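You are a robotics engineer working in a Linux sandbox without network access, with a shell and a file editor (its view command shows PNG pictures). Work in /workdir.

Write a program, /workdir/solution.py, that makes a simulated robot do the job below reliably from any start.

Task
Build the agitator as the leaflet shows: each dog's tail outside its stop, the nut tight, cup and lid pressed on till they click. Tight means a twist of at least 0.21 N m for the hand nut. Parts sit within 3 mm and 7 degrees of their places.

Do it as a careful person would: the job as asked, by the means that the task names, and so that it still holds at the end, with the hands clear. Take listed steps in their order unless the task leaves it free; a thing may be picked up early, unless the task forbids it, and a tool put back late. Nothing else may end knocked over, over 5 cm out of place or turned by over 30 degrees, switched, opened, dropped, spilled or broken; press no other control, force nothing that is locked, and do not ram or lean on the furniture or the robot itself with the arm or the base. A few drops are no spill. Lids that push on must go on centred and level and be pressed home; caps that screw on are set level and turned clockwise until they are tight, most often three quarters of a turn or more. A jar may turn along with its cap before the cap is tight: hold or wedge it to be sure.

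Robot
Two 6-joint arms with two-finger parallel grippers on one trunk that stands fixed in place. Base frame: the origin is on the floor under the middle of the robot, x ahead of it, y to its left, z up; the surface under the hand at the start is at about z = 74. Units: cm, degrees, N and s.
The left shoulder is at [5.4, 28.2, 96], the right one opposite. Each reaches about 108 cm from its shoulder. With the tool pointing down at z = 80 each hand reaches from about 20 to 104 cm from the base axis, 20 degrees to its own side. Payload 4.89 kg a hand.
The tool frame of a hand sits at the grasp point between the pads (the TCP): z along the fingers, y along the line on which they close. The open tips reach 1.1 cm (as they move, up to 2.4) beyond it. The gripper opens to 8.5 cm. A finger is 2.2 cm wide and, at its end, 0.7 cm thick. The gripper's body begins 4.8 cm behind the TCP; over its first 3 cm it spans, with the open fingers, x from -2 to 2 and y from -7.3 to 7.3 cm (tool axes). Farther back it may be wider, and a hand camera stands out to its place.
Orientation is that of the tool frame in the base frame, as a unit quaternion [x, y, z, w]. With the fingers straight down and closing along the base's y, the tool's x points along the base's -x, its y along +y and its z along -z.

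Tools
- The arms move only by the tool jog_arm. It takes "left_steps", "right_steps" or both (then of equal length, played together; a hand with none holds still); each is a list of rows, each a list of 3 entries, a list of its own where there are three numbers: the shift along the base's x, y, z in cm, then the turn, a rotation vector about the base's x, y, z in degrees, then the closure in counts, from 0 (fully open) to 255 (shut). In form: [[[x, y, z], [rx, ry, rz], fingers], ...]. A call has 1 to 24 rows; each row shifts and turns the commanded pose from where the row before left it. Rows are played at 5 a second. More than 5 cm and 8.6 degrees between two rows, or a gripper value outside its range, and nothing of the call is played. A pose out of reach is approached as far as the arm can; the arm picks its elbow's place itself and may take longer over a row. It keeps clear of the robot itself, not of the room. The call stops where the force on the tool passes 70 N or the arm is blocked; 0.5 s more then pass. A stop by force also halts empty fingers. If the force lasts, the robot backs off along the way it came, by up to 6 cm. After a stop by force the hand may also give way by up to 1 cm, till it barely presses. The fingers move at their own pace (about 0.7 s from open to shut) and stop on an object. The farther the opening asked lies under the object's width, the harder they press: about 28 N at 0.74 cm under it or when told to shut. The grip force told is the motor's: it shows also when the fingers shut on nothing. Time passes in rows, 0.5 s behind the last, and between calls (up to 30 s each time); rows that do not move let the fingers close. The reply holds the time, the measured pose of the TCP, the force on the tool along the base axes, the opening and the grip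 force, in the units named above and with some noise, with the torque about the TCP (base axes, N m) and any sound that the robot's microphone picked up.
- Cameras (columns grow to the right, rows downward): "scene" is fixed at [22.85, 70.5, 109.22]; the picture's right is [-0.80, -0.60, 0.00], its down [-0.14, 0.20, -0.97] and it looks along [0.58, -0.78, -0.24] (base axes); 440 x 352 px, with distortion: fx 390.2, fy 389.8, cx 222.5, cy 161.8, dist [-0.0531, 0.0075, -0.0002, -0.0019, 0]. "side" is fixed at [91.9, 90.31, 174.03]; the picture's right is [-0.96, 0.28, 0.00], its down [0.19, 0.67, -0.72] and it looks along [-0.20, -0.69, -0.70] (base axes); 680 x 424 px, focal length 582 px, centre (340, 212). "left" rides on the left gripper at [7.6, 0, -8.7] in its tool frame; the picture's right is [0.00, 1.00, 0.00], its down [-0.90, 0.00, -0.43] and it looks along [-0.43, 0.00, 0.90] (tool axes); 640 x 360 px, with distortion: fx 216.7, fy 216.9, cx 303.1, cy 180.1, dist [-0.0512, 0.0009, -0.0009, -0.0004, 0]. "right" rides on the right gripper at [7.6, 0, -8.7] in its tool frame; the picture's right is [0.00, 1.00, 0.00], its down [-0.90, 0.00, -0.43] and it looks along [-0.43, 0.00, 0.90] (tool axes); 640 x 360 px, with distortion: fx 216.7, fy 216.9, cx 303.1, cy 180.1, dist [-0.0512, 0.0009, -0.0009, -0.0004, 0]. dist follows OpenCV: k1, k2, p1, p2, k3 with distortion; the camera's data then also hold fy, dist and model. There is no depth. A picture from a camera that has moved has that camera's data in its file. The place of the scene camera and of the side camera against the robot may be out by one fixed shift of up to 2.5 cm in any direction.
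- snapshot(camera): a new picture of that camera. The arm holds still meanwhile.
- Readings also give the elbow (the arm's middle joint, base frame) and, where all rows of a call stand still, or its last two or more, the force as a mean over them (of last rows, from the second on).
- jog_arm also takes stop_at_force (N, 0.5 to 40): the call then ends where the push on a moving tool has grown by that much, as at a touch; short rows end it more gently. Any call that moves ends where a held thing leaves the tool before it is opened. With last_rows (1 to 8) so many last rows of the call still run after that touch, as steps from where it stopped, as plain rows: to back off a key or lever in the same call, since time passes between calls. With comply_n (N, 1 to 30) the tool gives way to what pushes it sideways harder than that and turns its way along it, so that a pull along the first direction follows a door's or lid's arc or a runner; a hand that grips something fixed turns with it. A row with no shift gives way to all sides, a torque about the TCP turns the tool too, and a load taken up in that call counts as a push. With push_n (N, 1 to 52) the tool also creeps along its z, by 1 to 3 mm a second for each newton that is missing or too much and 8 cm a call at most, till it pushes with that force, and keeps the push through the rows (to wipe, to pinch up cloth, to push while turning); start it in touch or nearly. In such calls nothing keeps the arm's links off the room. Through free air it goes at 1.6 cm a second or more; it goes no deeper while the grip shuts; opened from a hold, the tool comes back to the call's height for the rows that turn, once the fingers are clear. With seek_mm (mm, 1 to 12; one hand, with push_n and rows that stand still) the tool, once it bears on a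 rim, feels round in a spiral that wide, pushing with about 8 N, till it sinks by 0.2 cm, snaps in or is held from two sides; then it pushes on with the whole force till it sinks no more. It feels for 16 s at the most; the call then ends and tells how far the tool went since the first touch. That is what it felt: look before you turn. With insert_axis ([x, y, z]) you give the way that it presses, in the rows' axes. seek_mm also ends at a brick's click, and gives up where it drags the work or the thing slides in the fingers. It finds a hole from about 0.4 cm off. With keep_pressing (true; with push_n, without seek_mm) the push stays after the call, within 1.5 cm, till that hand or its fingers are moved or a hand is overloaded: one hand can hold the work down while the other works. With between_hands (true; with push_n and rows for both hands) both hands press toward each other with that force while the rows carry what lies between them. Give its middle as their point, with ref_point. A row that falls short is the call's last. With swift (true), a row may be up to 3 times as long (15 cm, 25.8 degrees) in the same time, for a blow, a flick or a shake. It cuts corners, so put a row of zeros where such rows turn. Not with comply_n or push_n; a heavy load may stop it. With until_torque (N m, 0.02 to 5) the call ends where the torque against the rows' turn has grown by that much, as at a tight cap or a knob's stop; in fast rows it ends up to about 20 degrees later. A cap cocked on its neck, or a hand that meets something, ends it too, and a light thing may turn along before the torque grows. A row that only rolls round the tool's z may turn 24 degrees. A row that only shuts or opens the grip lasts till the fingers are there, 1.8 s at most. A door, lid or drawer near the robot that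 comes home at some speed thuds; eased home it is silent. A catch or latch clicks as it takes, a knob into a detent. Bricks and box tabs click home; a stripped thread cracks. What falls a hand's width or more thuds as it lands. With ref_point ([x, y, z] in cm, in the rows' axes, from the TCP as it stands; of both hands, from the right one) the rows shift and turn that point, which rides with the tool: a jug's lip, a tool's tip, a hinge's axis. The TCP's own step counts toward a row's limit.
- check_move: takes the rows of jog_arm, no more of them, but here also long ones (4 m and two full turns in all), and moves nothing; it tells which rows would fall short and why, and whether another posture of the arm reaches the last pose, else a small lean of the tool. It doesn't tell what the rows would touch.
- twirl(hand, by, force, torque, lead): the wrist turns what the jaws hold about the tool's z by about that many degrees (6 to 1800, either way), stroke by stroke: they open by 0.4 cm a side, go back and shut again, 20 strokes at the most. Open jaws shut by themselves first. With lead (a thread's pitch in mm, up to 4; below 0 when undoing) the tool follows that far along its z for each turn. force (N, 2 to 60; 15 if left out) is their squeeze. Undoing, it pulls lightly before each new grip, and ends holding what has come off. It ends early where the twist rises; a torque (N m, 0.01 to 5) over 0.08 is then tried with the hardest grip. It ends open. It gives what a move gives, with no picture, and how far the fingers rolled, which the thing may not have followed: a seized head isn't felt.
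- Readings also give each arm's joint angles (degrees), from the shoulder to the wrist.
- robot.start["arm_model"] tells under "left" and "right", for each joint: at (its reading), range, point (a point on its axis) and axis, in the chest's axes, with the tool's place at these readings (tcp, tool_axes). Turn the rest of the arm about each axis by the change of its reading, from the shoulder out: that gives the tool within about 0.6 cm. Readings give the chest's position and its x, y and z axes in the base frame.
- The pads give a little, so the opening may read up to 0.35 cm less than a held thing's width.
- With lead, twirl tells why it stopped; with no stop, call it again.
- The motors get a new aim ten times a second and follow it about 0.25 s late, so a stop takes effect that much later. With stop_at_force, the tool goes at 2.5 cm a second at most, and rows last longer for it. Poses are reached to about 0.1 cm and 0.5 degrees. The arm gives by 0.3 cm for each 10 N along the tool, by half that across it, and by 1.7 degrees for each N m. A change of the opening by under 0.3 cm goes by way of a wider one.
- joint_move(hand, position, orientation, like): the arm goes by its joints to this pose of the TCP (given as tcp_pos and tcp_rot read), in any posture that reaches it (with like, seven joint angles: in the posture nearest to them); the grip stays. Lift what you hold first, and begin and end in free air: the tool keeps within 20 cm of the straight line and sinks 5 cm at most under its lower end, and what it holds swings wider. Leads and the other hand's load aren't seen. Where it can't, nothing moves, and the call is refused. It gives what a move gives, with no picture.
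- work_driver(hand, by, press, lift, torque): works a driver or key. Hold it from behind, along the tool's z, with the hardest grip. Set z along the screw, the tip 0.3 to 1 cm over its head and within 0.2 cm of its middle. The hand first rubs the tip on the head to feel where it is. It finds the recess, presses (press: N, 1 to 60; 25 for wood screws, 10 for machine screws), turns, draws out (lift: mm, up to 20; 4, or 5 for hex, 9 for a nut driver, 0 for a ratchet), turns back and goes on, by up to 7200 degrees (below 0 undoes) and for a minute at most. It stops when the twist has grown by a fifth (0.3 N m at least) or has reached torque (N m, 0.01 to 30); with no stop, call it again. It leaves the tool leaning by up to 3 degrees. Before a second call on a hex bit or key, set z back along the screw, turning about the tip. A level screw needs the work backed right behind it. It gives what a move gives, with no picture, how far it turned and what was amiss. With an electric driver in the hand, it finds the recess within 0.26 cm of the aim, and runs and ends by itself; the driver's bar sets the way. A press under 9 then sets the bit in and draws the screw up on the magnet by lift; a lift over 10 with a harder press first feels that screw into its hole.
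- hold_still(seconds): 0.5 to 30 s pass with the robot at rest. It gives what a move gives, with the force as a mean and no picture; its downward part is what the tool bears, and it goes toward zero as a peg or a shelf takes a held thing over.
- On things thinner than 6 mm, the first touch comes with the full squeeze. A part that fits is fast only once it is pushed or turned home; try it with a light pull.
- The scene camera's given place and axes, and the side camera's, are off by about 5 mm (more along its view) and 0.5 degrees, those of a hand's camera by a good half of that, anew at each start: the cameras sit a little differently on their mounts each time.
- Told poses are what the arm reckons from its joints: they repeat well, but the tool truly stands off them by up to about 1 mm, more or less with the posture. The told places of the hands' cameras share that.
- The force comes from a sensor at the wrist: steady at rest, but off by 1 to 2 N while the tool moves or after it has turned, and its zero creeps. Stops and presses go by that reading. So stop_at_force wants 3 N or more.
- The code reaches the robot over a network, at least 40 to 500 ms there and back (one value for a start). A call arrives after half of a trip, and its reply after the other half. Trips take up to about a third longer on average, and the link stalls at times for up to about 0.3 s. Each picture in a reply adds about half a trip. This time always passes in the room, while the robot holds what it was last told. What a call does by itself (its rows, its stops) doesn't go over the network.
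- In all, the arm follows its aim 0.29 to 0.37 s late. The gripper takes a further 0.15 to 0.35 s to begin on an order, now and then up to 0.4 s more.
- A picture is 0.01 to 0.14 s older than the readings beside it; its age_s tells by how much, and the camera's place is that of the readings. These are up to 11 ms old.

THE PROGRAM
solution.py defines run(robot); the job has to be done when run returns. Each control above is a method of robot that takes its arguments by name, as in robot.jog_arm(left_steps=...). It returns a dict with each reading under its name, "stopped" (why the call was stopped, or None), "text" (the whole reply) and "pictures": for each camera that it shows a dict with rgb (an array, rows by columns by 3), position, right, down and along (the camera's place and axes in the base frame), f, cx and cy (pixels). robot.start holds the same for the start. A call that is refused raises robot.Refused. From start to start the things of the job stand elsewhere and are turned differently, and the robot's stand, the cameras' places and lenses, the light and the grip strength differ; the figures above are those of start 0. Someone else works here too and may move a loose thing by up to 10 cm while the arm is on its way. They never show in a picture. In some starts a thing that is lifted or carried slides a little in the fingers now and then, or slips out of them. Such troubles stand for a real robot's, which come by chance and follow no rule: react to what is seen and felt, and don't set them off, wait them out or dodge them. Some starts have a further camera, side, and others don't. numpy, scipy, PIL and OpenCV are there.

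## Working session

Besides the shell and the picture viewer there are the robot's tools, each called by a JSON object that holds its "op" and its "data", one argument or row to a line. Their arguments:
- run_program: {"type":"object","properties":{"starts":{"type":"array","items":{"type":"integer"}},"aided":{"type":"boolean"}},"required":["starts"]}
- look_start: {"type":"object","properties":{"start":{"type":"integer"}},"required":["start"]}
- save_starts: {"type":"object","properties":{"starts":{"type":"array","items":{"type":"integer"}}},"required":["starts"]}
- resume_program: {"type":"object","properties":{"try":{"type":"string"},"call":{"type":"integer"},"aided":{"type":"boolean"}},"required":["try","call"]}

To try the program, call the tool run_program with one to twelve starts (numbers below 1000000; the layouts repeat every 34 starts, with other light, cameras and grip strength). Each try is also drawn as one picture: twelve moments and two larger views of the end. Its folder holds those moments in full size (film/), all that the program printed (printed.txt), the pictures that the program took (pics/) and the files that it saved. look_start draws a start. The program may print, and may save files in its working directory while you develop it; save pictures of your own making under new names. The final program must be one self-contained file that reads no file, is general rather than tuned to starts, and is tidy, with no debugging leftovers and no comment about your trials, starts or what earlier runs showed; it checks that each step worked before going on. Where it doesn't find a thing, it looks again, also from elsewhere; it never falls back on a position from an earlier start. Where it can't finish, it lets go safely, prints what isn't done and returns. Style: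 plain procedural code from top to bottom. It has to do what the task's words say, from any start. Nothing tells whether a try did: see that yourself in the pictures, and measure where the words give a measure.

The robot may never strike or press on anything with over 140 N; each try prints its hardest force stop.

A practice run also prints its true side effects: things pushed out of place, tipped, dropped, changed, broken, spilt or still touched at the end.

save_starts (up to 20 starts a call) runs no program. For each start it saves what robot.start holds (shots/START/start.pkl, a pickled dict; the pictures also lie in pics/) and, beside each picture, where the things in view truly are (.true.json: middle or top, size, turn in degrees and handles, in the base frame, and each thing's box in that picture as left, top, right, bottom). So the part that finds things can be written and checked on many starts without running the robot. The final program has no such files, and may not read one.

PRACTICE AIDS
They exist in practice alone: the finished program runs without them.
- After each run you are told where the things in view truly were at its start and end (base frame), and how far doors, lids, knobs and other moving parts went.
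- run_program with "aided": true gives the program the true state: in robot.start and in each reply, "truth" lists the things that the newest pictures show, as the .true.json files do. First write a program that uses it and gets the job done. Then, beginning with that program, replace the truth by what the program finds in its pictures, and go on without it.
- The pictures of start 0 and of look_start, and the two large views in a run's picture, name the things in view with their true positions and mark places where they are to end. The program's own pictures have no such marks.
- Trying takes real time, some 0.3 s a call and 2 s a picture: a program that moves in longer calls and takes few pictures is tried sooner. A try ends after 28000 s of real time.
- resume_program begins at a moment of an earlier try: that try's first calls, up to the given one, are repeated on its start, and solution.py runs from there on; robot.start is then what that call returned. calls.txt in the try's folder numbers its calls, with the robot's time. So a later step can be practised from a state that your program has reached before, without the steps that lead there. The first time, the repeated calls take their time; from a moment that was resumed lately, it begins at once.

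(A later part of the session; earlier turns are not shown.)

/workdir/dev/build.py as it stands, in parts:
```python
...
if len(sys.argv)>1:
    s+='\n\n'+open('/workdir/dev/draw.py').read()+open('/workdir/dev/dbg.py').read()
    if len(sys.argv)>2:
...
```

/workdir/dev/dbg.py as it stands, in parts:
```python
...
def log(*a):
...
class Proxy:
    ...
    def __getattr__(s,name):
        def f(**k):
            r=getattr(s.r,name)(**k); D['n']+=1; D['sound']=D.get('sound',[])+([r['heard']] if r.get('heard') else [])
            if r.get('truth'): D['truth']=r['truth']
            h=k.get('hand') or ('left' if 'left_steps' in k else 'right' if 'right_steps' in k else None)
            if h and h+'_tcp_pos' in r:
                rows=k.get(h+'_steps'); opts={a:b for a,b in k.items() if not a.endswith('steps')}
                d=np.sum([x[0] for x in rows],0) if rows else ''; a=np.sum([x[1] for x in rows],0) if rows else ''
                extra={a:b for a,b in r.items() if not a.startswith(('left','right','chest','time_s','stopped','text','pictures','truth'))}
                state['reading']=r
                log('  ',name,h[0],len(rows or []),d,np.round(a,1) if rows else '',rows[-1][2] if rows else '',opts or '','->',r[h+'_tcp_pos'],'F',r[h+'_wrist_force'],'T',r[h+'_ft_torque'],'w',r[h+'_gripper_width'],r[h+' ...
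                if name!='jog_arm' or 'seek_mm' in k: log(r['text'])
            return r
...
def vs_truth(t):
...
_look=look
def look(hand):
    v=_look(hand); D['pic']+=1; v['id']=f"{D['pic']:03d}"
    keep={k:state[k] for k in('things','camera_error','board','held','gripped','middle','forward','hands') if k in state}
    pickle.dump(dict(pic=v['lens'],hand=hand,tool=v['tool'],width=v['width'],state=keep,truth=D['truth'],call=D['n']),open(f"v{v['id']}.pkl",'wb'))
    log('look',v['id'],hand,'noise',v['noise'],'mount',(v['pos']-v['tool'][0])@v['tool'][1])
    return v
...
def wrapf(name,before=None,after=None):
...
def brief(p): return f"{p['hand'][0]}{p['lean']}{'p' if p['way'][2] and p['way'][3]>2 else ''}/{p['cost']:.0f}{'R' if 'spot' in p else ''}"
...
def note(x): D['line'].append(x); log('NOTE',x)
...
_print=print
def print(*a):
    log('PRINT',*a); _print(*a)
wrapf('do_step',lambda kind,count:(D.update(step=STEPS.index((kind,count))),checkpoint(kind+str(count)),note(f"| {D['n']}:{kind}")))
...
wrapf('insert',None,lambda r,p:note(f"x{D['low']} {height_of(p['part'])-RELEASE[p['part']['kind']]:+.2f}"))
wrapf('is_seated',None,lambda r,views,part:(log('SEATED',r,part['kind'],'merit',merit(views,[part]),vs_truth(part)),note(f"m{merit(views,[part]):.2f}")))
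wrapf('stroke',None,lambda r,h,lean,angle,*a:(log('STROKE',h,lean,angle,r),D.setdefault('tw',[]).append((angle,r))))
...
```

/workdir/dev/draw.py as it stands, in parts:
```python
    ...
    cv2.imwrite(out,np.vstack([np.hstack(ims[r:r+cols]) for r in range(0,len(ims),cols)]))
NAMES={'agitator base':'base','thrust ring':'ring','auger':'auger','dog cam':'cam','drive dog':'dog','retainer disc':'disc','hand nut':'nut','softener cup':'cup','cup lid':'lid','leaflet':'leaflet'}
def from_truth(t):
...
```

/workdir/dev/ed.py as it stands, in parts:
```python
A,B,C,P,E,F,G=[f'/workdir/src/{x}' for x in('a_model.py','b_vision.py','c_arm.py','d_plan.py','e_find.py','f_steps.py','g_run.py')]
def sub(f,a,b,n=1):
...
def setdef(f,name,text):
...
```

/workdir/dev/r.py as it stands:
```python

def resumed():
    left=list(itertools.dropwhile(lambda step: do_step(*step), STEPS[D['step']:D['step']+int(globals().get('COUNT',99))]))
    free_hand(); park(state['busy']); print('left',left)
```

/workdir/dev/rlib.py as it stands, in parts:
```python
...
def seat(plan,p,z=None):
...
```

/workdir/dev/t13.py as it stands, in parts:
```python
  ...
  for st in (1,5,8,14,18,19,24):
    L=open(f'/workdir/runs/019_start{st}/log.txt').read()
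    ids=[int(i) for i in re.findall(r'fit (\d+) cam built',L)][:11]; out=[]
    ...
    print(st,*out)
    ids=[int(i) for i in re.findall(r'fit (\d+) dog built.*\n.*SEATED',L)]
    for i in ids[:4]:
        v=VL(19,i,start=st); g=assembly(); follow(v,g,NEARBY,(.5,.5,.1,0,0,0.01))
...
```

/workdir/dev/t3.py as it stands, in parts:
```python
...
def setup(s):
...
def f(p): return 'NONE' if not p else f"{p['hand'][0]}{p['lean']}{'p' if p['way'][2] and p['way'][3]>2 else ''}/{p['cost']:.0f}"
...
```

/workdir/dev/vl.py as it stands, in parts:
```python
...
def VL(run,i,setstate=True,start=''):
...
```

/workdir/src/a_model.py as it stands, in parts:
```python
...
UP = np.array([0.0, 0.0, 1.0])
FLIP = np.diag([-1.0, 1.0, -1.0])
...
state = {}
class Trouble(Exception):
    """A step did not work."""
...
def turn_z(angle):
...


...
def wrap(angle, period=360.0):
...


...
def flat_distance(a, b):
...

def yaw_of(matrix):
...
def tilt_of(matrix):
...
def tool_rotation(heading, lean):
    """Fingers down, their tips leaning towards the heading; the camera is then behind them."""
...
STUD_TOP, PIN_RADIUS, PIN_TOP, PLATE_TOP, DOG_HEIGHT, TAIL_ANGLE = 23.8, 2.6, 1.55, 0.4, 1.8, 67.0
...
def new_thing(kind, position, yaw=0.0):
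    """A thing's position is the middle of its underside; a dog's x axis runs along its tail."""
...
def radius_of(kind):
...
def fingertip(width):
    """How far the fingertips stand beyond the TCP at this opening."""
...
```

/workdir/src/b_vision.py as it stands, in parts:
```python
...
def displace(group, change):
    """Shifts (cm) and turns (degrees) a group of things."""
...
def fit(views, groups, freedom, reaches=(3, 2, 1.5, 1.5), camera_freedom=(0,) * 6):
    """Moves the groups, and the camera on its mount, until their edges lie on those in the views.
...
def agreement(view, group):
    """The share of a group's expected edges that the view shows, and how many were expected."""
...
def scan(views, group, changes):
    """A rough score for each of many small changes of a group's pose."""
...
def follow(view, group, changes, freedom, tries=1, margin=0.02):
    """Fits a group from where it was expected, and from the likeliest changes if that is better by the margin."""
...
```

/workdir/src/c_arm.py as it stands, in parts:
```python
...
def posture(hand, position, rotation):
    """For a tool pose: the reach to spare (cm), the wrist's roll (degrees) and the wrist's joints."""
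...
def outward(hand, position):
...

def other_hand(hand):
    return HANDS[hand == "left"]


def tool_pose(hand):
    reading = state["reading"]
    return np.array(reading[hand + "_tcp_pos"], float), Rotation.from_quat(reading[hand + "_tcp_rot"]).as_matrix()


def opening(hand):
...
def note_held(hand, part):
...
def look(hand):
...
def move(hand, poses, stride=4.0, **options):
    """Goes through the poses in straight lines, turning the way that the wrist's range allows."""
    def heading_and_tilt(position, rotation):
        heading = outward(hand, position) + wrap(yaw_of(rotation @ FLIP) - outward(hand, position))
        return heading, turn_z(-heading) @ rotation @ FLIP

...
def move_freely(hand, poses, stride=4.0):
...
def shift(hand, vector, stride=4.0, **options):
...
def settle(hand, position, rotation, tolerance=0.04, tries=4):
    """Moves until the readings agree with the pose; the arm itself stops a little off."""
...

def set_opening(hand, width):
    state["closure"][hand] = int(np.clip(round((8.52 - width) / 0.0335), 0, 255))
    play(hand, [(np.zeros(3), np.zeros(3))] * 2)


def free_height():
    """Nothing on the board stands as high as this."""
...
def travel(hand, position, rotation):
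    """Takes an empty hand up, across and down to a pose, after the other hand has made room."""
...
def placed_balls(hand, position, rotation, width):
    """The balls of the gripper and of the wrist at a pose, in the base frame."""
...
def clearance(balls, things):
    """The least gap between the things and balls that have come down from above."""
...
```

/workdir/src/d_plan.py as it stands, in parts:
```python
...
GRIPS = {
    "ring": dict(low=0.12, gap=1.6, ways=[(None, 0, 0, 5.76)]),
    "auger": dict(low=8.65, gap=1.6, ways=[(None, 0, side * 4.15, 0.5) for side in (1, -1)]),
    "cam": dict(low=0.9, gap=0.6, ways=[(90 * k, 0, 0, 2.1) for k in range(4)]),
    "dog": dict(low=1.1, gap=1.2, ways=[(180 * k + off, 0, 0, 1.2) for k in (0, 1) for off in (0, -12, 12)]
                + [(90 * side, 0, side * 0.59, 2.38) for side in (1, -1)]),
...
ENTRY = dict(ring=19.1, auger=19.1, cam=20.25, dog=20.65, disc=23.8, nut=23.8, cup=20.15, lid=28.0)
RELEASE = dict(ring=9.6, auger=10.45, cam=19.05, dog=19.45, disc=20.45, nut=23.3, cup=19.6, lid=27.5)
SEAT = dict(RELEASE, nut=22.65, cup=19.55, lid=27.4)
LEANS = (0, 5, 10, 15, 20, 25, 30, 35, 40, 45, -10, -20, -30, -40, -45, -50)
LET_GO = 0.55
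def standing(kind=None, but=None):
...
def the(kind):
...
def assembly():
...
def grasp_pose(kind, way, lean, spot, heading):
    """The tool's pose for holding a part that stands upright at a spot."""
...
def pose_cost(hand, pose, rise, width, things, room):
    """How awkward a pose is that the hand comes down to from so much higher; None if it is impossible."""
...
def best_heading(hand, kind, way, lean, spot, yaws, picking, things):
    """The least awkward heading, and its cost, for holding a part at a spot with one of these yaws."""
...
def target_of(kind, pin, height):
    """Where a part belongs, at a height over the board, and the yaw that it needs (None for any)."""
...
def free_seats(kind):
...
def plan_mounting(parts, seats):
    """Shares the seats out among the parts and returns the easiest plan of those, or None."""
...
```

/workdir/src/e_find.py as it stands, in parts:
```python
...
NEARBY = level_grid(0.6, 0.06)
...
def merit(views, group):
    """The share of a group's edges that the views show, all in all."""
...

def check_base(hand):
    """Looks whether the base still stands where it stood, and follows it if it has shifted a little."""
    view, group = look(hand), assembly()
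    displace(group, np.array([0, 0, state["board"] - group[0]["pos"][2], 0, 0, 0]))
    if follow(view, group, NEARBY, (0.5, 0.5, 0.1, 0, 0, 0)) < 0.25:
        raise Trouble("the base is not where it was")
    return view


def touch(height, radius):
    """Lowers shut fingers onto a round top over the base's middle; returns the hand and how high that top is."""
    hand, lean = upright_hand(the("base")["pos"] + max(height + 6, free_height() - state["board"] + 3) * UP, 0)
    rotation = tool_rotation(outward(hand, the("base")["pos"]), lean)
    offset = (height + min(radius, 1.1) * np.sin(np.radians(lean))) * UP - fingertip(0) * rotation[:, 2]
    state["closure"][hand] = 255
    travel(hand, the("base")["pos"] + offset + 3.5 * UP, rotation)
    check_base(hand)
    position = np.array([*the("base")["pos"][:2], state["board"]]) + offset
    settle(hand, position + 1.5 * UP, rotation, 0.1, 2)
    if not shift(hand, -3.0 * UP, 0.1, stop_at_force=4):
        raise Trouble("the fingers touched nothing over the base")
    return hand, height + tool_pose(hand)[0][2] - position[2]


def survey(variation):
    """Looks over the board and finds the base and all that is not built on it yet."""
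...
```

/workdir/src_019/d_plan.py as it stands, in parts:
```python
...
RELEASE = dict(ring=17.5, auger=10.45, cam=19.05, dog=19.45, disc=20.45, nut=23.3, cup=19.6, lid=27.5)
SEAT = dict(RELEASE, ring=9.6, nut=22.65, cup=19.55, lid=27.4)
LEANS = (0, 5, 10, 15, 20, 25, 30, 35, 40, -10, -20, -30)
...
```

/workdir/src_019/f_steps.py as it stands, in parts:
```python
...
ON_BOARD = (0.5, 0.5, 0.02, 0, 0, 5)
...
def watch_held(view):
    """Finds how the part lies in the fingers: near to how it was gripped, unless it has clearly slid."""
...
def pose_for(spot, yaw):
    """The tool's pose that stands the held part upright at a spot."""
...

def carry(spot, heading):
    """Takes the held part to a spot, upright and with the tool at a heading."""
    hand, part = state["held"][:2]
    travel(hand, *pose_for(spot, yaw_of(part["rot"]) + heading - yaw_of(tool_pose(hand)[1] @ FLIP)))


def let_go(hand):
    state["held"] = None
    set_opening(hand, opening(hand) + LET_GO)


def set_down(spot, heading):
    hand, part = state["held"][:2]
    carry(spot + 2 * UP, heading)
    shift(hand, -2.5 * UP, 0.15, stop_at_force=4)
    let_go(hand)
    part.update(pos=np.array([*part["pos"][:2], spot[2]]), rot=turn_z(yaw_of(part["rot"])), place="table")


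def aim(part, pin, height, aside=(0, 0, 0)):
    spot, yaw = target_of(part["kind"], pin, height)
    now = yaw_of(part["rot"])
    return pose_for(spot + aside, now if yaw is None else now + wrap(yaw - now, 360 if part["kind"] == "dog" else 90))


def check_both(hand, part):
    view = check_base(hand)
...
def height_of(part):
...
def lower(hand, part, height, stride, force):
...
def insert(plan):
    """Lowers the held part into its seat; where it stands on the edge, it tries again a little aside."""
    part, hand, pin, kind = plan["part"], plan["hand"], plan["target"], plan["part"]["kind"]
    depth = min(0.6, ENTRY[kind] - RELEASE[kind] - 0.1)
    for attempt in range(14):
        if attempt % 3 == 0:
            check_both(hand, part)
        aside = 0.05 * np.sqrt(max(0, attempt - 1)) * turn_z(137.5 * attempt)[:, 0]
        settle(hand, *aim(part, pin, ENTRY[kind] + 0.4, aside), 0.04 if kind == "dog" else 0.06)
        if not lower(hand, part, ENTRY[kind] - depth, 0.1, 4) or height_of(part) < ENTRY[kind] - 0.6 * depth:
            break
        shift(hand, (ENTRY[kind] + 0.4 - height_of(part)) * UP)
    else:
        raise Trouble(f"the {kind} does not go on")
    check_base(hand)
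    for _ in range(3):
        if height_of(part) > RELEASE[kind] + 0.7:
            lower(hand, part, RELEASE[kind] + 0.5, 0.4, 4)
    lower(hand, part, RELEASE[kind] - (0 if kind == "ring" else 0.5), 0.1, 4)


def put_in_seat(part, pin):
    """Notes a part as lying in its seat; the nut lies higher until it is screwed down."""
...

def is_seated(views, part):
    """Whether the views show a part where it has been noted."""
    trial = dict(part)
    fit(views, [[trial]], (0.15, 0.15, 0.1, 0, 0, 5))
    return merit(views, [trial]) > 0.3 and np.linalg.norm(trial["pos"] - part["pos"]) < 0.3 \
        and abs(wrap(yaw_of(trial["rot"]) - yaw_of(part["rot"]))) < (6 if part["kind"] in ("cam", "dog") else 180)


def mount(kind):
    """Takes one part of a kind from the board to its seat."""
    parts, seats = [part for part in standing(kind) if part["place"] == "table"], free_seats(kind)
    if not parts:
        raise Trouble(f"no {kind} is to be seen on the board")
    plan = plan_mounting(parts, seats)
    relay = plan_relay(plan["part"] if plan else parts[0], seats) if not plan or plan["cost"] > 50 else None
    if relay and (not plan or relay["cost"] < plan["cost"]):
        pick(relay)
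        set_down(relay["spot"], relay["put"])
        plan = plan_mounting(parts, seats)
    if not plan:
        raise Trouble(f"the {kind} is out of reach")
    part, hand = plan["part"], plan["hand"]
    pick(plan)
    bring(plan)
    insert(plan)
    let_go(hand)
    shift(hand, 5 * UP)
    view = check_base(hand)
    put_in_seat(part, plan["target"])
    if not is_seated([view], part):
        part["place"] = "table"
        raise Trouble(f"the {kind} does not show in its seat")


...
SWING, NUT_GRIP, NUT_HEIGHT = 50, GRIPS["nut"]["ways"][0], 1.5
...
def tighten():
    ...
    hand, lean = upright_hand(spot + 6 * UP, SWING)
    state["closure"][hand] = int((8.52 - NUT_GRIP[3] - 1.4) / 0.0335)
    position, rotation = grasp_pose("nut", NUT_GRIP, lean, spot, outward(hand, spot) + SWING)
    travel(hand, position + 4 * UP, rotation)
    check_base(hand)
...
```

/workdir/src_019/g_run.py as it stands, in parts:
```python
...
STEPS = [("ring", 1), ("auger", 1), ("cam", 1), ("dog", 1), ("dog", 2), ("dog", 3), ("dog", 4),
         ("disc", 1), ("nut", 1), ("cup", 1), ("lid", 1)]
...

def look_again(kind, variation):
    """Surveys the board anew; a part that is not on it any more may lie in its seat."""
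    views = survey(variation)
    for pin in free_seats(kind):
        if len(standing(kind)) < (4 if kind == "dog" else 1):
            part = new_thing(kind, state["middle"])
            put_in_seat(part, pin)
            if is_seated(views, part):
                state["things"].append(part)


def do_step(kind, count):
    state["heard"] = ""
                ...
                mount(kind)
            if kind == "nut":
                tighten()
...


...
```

```bash
cd /workdir && python - <<'X'
import sys; sys.path.insert(0,'dev')
from ed import *
sub(P,"RELEASE = dict(ring=9.6,","RELEASE = dict(ring=12.7,")
sub(P,"SEAT = dict(RELEASE, nut","SEAT = dict(RELEASE, ring=9.6, nut")
sub(P,"LEANS = (0, 5, 10, 15, 20, 25, 30, 35, 40, 45, -10, -20, -30, -40, -45, -50)","LEANS = (0, 5, 10, 15, 20, 25, 30, 35, 40, -10, -20, -30, -40)")
sub(C,'''def other_hand(hand):''','''def unwrapped(hand, position, heading):
    """A heading as the wrist reaches it: within half a turn of straight out."""
    return outward(hand, position) + wrap(heading - outward(hand, position))


def other_hand(hand):''')
sub(C,'''        heading = outward(hand, position) + wrap(yaw_of(rotation @ FLIP) - outward(hand, position))
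''','''        heading = unwrapped(hand, position, yaw_of(rotation @ FLIP))
''')
sub(C,'''def set_opening(hand, width):
    state["closure"][hand] = int(np.clip(round((8.52 - width) / 0.0335), 0, 255))
''','''def ask_opening(hand, width):
    """The fingers go to this width with the next move."""
    state["closure"][hand] = int(np.clip(round((8.52 - width) / 0.0335), 0, 255))


def set_opening(hand, width):
    ask_opening(hand, width)
''')
sub(E,'''    state["closure"][hand] = 255
''','''    ask_opening(hand, -1)
''')
sub(F,'''    state["closure"][hand] = int((8.52 - NUT_GRIP[3] - 1.4) / 0.0335)
''','''    ask_opening(hand, NUT_GRIP[3] + 1.4)
''')
sub(E,'''def check_base(hand):
    """Looks whether the base still stands where it stood, and follows it if it has shifted a little."""
''','''def go_over(spot, distance, things):
    """Brings a camera as steeply over a spot as it gets, at a distance; returns its hand."""
    options = []
    for hand, swing, lean in itertools.product(state["hands"], range(-135, 136, 15), range(-30, 41, 10)):
        rotation = tool_rotation(outward(hand, spot) + swing, lean)
        position = spot - rotation @ [7.6 - 0.2 * distance, 0, distance - 8.7]
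        cost = pose_cost(hand, (position, rotation), max(0.0, free_height() + 3 - position[2]), opening(hand), things, 2.0)
        if cost is not None:
            options.append((cost + abs(lean + 10) + 10 * (hand != state["busy"]), hand, position, rotation))
    if not options:
        raise Trouble("no camera gets over the spot")
    _, hand, position, rotation = min(options, key=lambda option: option[0])
    travel(hand, position, rotation)
    return hand


def look_into():
    """A picture of the assembly from above."""
    return check_base(go_over(the("base")["pos"] + (free_height() - state["board"] - 4) * UP, 15, standing()))


def check_base(hand):
    """Looks whether the base still stands where it stood, and follows it if it has shifted a little."""
''')
setdef(F,'pick','''
def grasp_of(plan):
    part, way = plan["part"], plan["way"]
    heading = plan["pick"] if way[0] is None else yaw_of(part["rot"]) + way[0]
    return grasp_pose(part["kind"], way, plan["lean"], part["pos"], heading)


def grip(plan):
    """Comes down the last bit, shuts the fingers on the part and notes how it is held."""
    part, hand, way = plan["part"], plan["hand"], plan["way"]
    position, rotation = grasp_of(plan)
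    settle(hand, position + 2.2 * UP, rotation, 0.07, 2)
    shift(hand, (position[2] - tool_pose(hand)[0][2]) * UP, 0.3, stop_at_force=6)
    if tool_pose(hand)[0][2] > position[2] + 0.3:
        shift(hand, 3 * UP)
        raise Trouble(f"the fingers met something over the {part['kind']}")
    set_opening(hand, -1)
    if abs(opening(hand) - way[3]) > 0.3:
        raise Trouble(f"the fingers did not get the {part['kind']}")
    now, axes = tool_pose(hand)
    part["pos"] = part["pos"] + ((now - position) @ axes[:, 1]) * axes[:, 1]
    if way[0] is not None and way[0] % 180 == 0 or part["kind"] == "cam":
        part["rot"] = turn_z(yaw_of(axes @ FLIP) - way[0])
    part.update(grip=(now + (fingertip(way[3]) - 0.4) * axes[:, 2] - part["pos"]) @ part["rot"],
                width=way[3], home=(part["pos"].copy(), yaw_of(axes @ FLIP)))
    note_held(hand, part)
    state["gripped"] = state["held"][2:]


def pick(plan):
    """Looks at the part twice on the way down, grips it and lifts it a little."""
    part, hand = plan["part"], plan["hand"]
    ask_opening(hand, plan["way"][3] + GRIPS[part["kind"]]["gap"])
    position, rotation = grasp_of(plan)
    travel(hand, position + 6 * UP, rotation)
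    views = [look(hand)]
    if follow(views[0], [part], NEARBY, ON_BOARD) < 0.3:
        raise Trouble(f"the {part['kind']} is not where it was")
    position, rotation = grasp_of(plan)
    move_freely(hand, [(position + 2.2 * UP, rotation)])
    views.append(look(hand))
    fit(views, [[part]], (0.5, 0.5, 0.1, 0, 0, 5), (2, 1.5))
    if agreement(views[1], [part])[0] < 0.25:
        raise Trouble(f"the {part['kind']} is not where it was")
    grip(plan)
    shift(hand, 1.0 * UP, 0.5)
    watch_held(look(hand))
''')
setdef(F,'carry','''
def carry(spot, heading):
    """Takes the held part upright to a spot, low over the board and rising only where it has to."""
    hand, part = state["held"][:2]
    start, radius, middle = part["pos"], radius_of(part["kind"]), the("base")["pos"]
    now, axes = tool_pose(hand)
    swing = unwrapped(hand, spot, heading) - unwrapped(hand, now, yaw_of(axes @ FLIP))
    keep_out = radius_of("base") + radius + 0.5
    poses, height = [], start[2]
    for share in np.linspace(0, 1, int(max(flat_distance(start, spot) / 2.8, abs(swing) / 7.5)) + 2):
        place = start + share * (spot - start)
        if flat_distance(place, middle) < keep_out < min(flat_distance(start, middle), flat_distance(spot, middle)):
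            place = middle + (place - middle) * keep_out / flat_distance(place, middle)
        elif flat_distance(place, middle) < keep_out:
            height = max(height, free_height())
        for place[2] in np.arange(height, height + 40, 0.5):
            pose = pose_for(place, yaw_of(part["rot"]) + share * swing)
            load = [*place + radius * UP, radius]
            if clearance(np.vstack([placed_balls(hand, *pose, part["width"]), load]), standing()) > 0.9:
                break
        height = place[2]
        if poses and pose[0][2] > poses[-1][0][2] + 0.1:
            poses.append((np.array([*poses[-1][0][:2], pose[0][2]]), poses[-1][1]))
        poses.append(pose)
    move_freely(hand, poses + [pose_for(spot, yaw_of(part["rot"]) + swing)])
''')
sub(F,'lower(hand, part, RELEASE[kind] - (0 if kind == "ring" else 0.5), 0.1, 4)','lower(hand, part, RELEASE[kind] - 0.5, 0.1, 4)')
setdef(F,'is_seated','''
def is_seated(views, part):
    """Whether the views show a part where it has been noted; a dog may be turned on its pin."""
    trial = dict(part)
    if part["kind"] == "dog":
        swings = np.outer(np.arange(-24, 25, 2), [0, 0, 0, 0, 0, 1.0])
        displace([trial], swings[scan(views, [trial], swings).argmax()])
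    fit(views, [[trial]], (0.15, 0.15, 0.1, 0, 0, 5))
    return merit(views, [trial]) > 0.3 and np.linalg.norm(trial["pos"] - part["pos"]) < 0.3 \\
        and (part["kind"] != "cam" or abs(wrap(yaw_of(trial["rot"]) - yaw_of(part["rot"]))) < 6)
''')
sub(F,'''    if not is_seated([view], part):
        part["place"] = "table"
        raise Trouble(f"the {kind} does not show in its seat")
''','''    if not is_seated([view], part) and not is_seated([look_into()], part):
        part["place"] = "table"
        raise Trouble(f"the {kind} does not show in its seat")


def crooked_dog():
    """Looks at the dogs from above; returns how far the worst one is turned from its place, the dog and its pin."""
    view, cam, errors = look_into(), the("cam"), []
    fit([view], [[cam]], (0.05, 0.05, 0.03, 0, 0, 2), (2, 1.5, 1.5))
    for pin in range(4):
        spot, yaw = target_of("dog", pin, SEAT["dog"])
        dog = min(standing("dog"), key=lambda dog: flat_distance(dog["pos"], spot))
        put_in_seat(dog, pin)
        follow(view, [dog], np.outer(np.arange(-24, 25, 2), [0, 0, 0, 0, 0, 1.0]), (0.08, 0.08, 0.03, 0, 0, 8))
        errors.append((abs(wrap(yaw_of(dog["rot"]) - yaw)), pin, dog))
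    return max(errors)


def straighten_dogs():
    """Turns each dog on its pin until its tail lies where it belongs, outside its stop."""
    for _ in range(6):
        error, pin, dog = crooked_dog()
        if error < 4.5:
            return
        options = [(found[0] + abs(lean), hand, way, lean)
                   for hand, way, lean in itertools.product(state["hands"], GRIPS["dog"]["ways"], LEANS)
                   for found in [best_heading(hand, "dog", way, lean, dog["pos"], [yaw_of(dog["rot"])], False, standing(but=dog))]
                   if found]
        if not options:
            break
        _, hand, way, lean = min(options)
        plan = dict(part=dog, hand=hand, way=way, lean=lean)
        ask_opening(hand, way[3] + LET_GO + 0.1)
        position, rotation = grasp_of(plan)
        travel(hand, position + 3 * UP, rotation)
        check_base(hand)
        grip(plan)
        move_freely(hand, [aim(dog, pin, height_of(dog))])
        let_go(hand)
        put_in_seat(dog, pin)
        shift(hand, 5 * UP)
    raise Trouble("a dog stays crooked")
''')
sub(G,'''            if kind == "nut":''','''            if (kind, count) == ("dog", 4):
                straighten_dogs()
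            if kind == "nut":''')
setdef(G,'look_again','''
def look_again(kind, variation):
    """Surveys the board anew; a part that is not on it any more may lie in its seat."""
    views, wanted = survey(variation), 4 if kind == "dog" else 1
    if len(standing(kind)) < wanted:
        views = views if kind in ("ring", "auger") else [look_into()]
        for pin in free_seats(kind):
            part = new_thing(kind, state["middle"])
            put_in_seat(part, pin)
            if len(standing(kind)) < wanted and is_seated(views, part):
                state["things"].append(part)
''')
X
cat > dev/t15.py <<'E'
from vl import *
import re
for st in (1,5,8,14,18,19,24):
    L=open(f'/workdir/runs/019_start{st}/log.txt').read()
    ids=[int(i) for i in re.findall(r'fit (\d+) dog built.*\n.*SEATED',L)]
    for i in sorted(set(ids))[:4]:
        v=VL(19,i,start=st); g=assembly(); follow(v,g,NEARBY,(.5,.5,.1,0,0,0))
        T=[from_truth(x) for x in v['truth'] if x['name']=='drive dog']; out=[]
        state['things']=[t for t in state['things'] if t['kind']!='dog']
        for pin in range(4):
            d=new_thing('dog',[0,0,0]); put_in_seat(d,pin); trial=dict(d)
            sw=np.outer(np.arange(-24,25,2),[0,0,0,0,0,1.]); displace([trial],sw[scan([v],[trial],sw).argmax()]); fit([v],[[trial]],(.15,.15,.1,0,0,5))
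            there=any(np.linalg.norm(t['pos']-d['pos'])<.6 for t in T)
            out.append(f"{'Y' if there else 'n'}{merit([v],[trial]):.2f}/{agreement(v,[trial])[1]}/{np.linalg.norm(trial['pos']-d['pos']):.2f}")
        print(st,i,*out)
E
cd dev; python t15.py
```

```text
1 73 n0.16/30/0.10 n0.18/65/0.15 Y0.59/63/0.11 n0.06/60/0.03
1 80 n0.13/67/0.06 Y0.61/74/0.13 Y0.56/67/0.04 n0.07/61/0.08
1 91 Y0.47/67/0.08 Y0.53/78/0.07 Y0.55/68/0.02 n0.10/69/0.05
1 99 Y0.63/53/0.10 Y0.55/44/0.11 Y0.63/76/0.05 Y0.61/53/0.08
5 43 n0.07/70/0.07 n0.00/0/0.00 n0.09/67/0.04 Y0.53/55/0.05
5 50 n0.06/80/0.07 Y0.46/67/0.06 n0.04/79/0.01 Y0.48/68/0.02
5 83 n0.00/0/0.00 Y0.00/0/0.00 n0.00/0/0.00 Y0.00/0/0.00
8 43 n0.05/15/0.02 n0.07/76/0.08 Y0.48/67/0.05 n0.07/69/0.09
8 50 n0.11/81/0.04 n0.15/35/0.06 Y0.56/76/0.08 Y0.56/53/0.07
8 57 n0.14/70/0.06 Y0.52/74/0.11 Y0.59/67/0.04 Y0.57/65/0.05
8 64 Y0.46/67/0.05 Y0.56/76/0.01 Y0.59/53/0.02 Y0.53/65/0.03
14 43 n0.00/0/0.00 n0.11/76/0.07 Y0.53/66/0.03 n0.14/60/0.02
14 50 n0.18/59/0.08 n0.00/0/0.00 Y0.63/72/0.06 Y0.57/54/0.09
14 57 n0.10/80/0.09 Y0.53/67/0.05 Y0.55/55/0.05 Y0.64/68/0.02
14 64 Y0.57/53/0.05 Y0.55/75/0.03 Y0.60/54/0.04 Y0.60/65/0.03
18 45 n0.18/52/0.08 n0.13/76/0.02 Y0.58/53/0.15 n0.22/61/0.14
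18 57 n0.00/0/0.00 n0.00/0/0.00 Y0.00/0/0.00 n0.00/0/0.00
18 72 n0.00/0/0.00 n0.00/0/0.00 Y0.00/0/0.00 n0.00/0/0.00
18 94 n0.20/45/0.07 n0.20/68/0.12 Y0.58/69/0.09 Y0.61/53/0.12
19 43 n0.17/70/0.03 n0.19/45/0.09 n0.15/76/0.09 Y0.61/53/0.10
19 51 n0.13/56/0.08 n0.15/76/0.08 Y0.58/65/0.09 Y0.60/53/0.09
19 62 Y0.52/67/0.06 n0.05/66/0.03 Y0.54/68/0.04 Y0.52/65/0.05
19 69 Y0.57/75/0.06 Y0.64/67/0.06 Y0.50/76/0.06 Y0.56/68/0.03
24 43 n0.13/24/0.06 n0.15/65/0.16 Y0.53/65/0.07 n0.07/81/0.03
24 50 n0.13/74/0.04 n0.10/35/0.02 Y0.61/74/0.05 Y0.58/66/0.04
24 57 n0.06/17/0.01 Y0.53/66/0.01 Y0.59/61/0.06 Y0.15/8/0.03
24 64 Y0.45/67/0.03 Y0.56/80/0.05 Y0.60/53/0.07 Y0.53/75/0.03
```

```bash
cd /workdir && python - <<'X'
import sys; sys.path.insert(0,'dev')
from ed import *
sub(F,'''    if way[0] is not None and way[0] % 180 == 0 or part["kind"] == "cam":
        part["rot"] = turn_z(yaw_of(axes @ FLIP) - way[0])
''','')
D='/workdir/dev/dbg.py'
sub(D,"wrapf('is_seated',None,lambda r,views,part:(log('SEATED',r,part['kind'],'merit',merit(views,[part]),vs_truth(part)),note(f\"m{merit(views,[part]):.2f}\")))",
"""_merit=merit
def merit(views,group):
    D['merit']=_merit(views,group); return D['merit']
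wrapf('is_seated',None,lambda r,views,part:(log('SEATED',r,part['kind'],'merit',D['merit'],vs_truth(part)),note(f"m{D['merit']:.2f}{'' if r else '!'}")))
wrapf('crooked_dog',None,lambda r:note(f"crook{r[0]:.1f}"))
def rel(p):
    part=p['part']; e=part['pos']-target_of(part['kind'],p['target'],0)[0]; h=yaw_of(tool_pose(p['hand'])[1]@FLIP)
    log('REL',part['kind'],brief(p),p['way'][0],'tries',D['low'],'hand frame',(e@turn_z(h))[:2],'part frame',(e@part['rot'])[:2])
wrapf('insert',None,lambda r,p:rel(p))
def odd(r,v):
    T={}
    for x in r:
        for t in x.get('truth') or []:
            if NAMES.get(t['name']) not in (None,'leaflet','base') and (t['tilt']>4 or not 74.85<t['foot_top_z'][0]<75.05) and t['foot_top_z'][0]<84: T[NAMES[t['name']],tuple(t['centre'])]=t['tilt']
    if T: note('ODD'+str(T).replace(' ',''))
wrapf('survey',None,odd)""")
sub(D,"v=_look(hand); D['pic']+=1;","v=_look(hand); v['truth']=D['truth']; D['pic']+=1;")
sub(D,"""    log('PRINT',*a); _print(*a)""","""    log('PRINT',*a); D['line'].append('['+' '.join(a).replace('the ','').replace(' out of fingers','')+']')""")
X
cd dev && cat > t16.py <<'E'
from t3 import *
G['move_freely']=lambda hand,poses,stride=4:print(len(poses),' '.join(f"{flat_distance(p,the('base')['pos']):.0f}/{p[2]-74.9:.0f}" for p,r in poses))
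def setpose(h,p,R,w): state['reading']={h+'_tcp_pos':p,h+'_tcp_rot':Rotation.from_matrix(R).as_quat(),h+'_gripper_width':w}
for s in map(int,sys.argv[1:]):
    b=setup(s); state['busy']=None
    for k,n in STEPS:
        parts=[p for p in standing(k) if p['place']=='table']; seats=free_seats(k)
        if not parts: continue
        plan=plan_mounting(parts,seats)
        if not plan: print(k,'none'); continue
        part=plan['part']; p,R=grasp_of(plan); part['pos']=part['pos']+UP; setpose(plan['hand'],p+UP,R,plan['way'][3]); part['width']=plan['way'][3]; note_held(plan['hand'],part)
        print(s,k,f(plan),end=' '); t0=time.time(); carry(target_of(k,plan['target'],max(ENTRY[k],STUD_TOP)+1.5)[0],plan['put']); state['held']=None
        put_in_seat(part,plan['target'])
        if k in('dog','lid'):
            G['travel']=lambda h,p,R:print('   over',h,(p-b['pos']).round(1),round(tilt_of(R@FLIP)),round(posture(h,p,R)[1]),round(time.time()-t0,1))
            setpose('left',p,R,3); state['reading']['right_gripper_width']=3; state['busy']=plan['hand']
            go_over(b['pos']+(free_height()-74.9-4)*UP,15,standing())
E
python t16.py 0 18
```

```text
0 ring r40/24 12 22/4 19/4 19/5 16/5 16/28 14/28 11/28 8/28 6/28 3/28 1/28 1/28
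0 auger l25/8 16 36/13 34/13 31/13 28/13 26/13 23/13 23/16 20/16 20/37 18/37 15/37 12/37 10/37 7/37 4/37 4/37
0 cam r15/6 14 26/5 24/5 21/5 18/5 18/8 16/8 16/29 13/29 11/29 8/29 5/29 3/29 0/29 0/29
0 dog r10p/20 23 43/5 43/6 41/6 38/6 38/7 35/7 33/7 33/8 30/8 30/13 27/13 25/13 22/13 19/13 17/13 17/29 14/29 11/29 9/29 6/29 4/29 3/29 3/29
   over right [-0.3 -5.6 26.9] 10 -105 0.2
0 dog r15p/23 23 39/5 37/5 34/5 32/5 30/5 28/5 25/5 23/5 21/5 19/5 17/5 17/6 15/6 15/29 13/29 10/29 8/29 6/29 4/29 2/29 1/29 3/29 3/29
   over right [-0.3 -5.6 26.9] 10 -105 0.2
0 dog r20p/29 16 34/7 31/7 28/7 25/7 23/7 20/7 17/7 15/7 15/29 12/29 9/29 7/29 4/29 2/29 3/29 3/29
   over right [-0.3 -5.6 26.9] 10 -105 0.2
0 dog r15p/24 27 34/5 33/5 32/5 31/5 29/5 28/5 27/5 25/5 24/5 23/5 22/5 20/5 19/5 18/5 16/5 15/5 15/29 14/29 12/29 11/29 10/29 8/29 7/29 6/29 4/29 3/29 3/29
   over right [-0.3 -5.6 26.9] 10 -105 0.2
0 disc l25/9 16 31/6 28/6 26/6 23/6 21/6 18/6 18/8 16/8 16/29 13/29 10/29 8/29 5/29 3/29 0/29 0/29
0 nut l20/6 20 41/4 38/4 36/4 36/5 33/5 30/5 27/5 25/5 22/5 19/5 17/5 17/7 14/7 14/28 11/28 8/28 6/28 3/28 0/28 0/28
0 cup r15/5 12 26/10 23/10 23/34 20/34 18/34 15/34 13/34 13/35 10/35 7/35 5/35 5/34
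0 lid r15/5 16 33/5 30/5 28/5 25/5 22/5 19/5 19/8 17/8 17/35 14/35 11/35 8/35 6/35 3/35 0/35 0/33
   over right [-1.8 -5.3 32.4] 10 -121 0.1
18 ring l40/24 20 39/4 39/9 36/9 36/13 33/13 33/13 31/13 28/13 25/13 22/13 19/13 17/13 17/28 14/28 11/28 8/28 6/28 3/28 1/28 1/28
18 auger l25/8 12 29/13 26/13 23/13 21/13 21/37 18/37 15/37 12/37 10/37 7/37 4/37 4/37
18 cam l20/9 14 27/5 24/5 22/5 22/7 19/7 16/7 16/29 14/29 11/29 8/29 6/29 3/29 0/29 0/29
18 dog r30p/30 19 37/5 35/5 35/7 32/7 32/13 30/13 27/13 24/13 22/13 19/13 17/13 17/29 14/29 11/29 9/29 7/29 4/29 3/29 3/29
   over right [-1.8 -6.2 25.8] 20 -120 0.1
18 dog r30p/30 22 38/5 36/5 34/5 32/5 31/5 29/5 27/5 25/5 23/5 23/7 21/7 19/7 17/7 15/7 15/29 13/29 11/29 9/29 7/29 5/29 3/29 3/29
   over right [-1.8 -6.2 25.8] 20 -120 0.1
18 dog l35/45 11 19/5 16/5 16/29 14/29 11/29 8/29 6/29 3/29 1/29 3/29 3/29
   over left [-1.9  5.3 26.9] 10 121 0.1
dog none
18 disc l20/24 14 30/6 28/6 25/6 22/6 19/6 17/6 17/29 14/29 11/29 8/29 6/29 3/29 0/29 0/29
18 nut l20/6 18 38/4 35/4 32/4 30/4 27/4 24/4 22/4 19/4 16/4 16/7 14/7 14/28 11/28 8/28 6/28 3/28 0/28 0/28
18 cup r30/12 13 29/10 26/10 24/10 24/34 21/34 18/34 15/34 13/34 13/35 10/35 7/35 5/35 5/34
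18 lid r30/12 18 40/5 37/5 35/5 32/5 29/5 27/5 24/5 21/5 19/5 19/35 16/35 13/35 11/35 8/35 5/35 3/35 1/35 1/33
   over left [-1.9  5.3 32.4] 10 121 0.1
```

```bash
cd /workdir && python dev/build.py dev/r.py
```

```text
1632 lines
```

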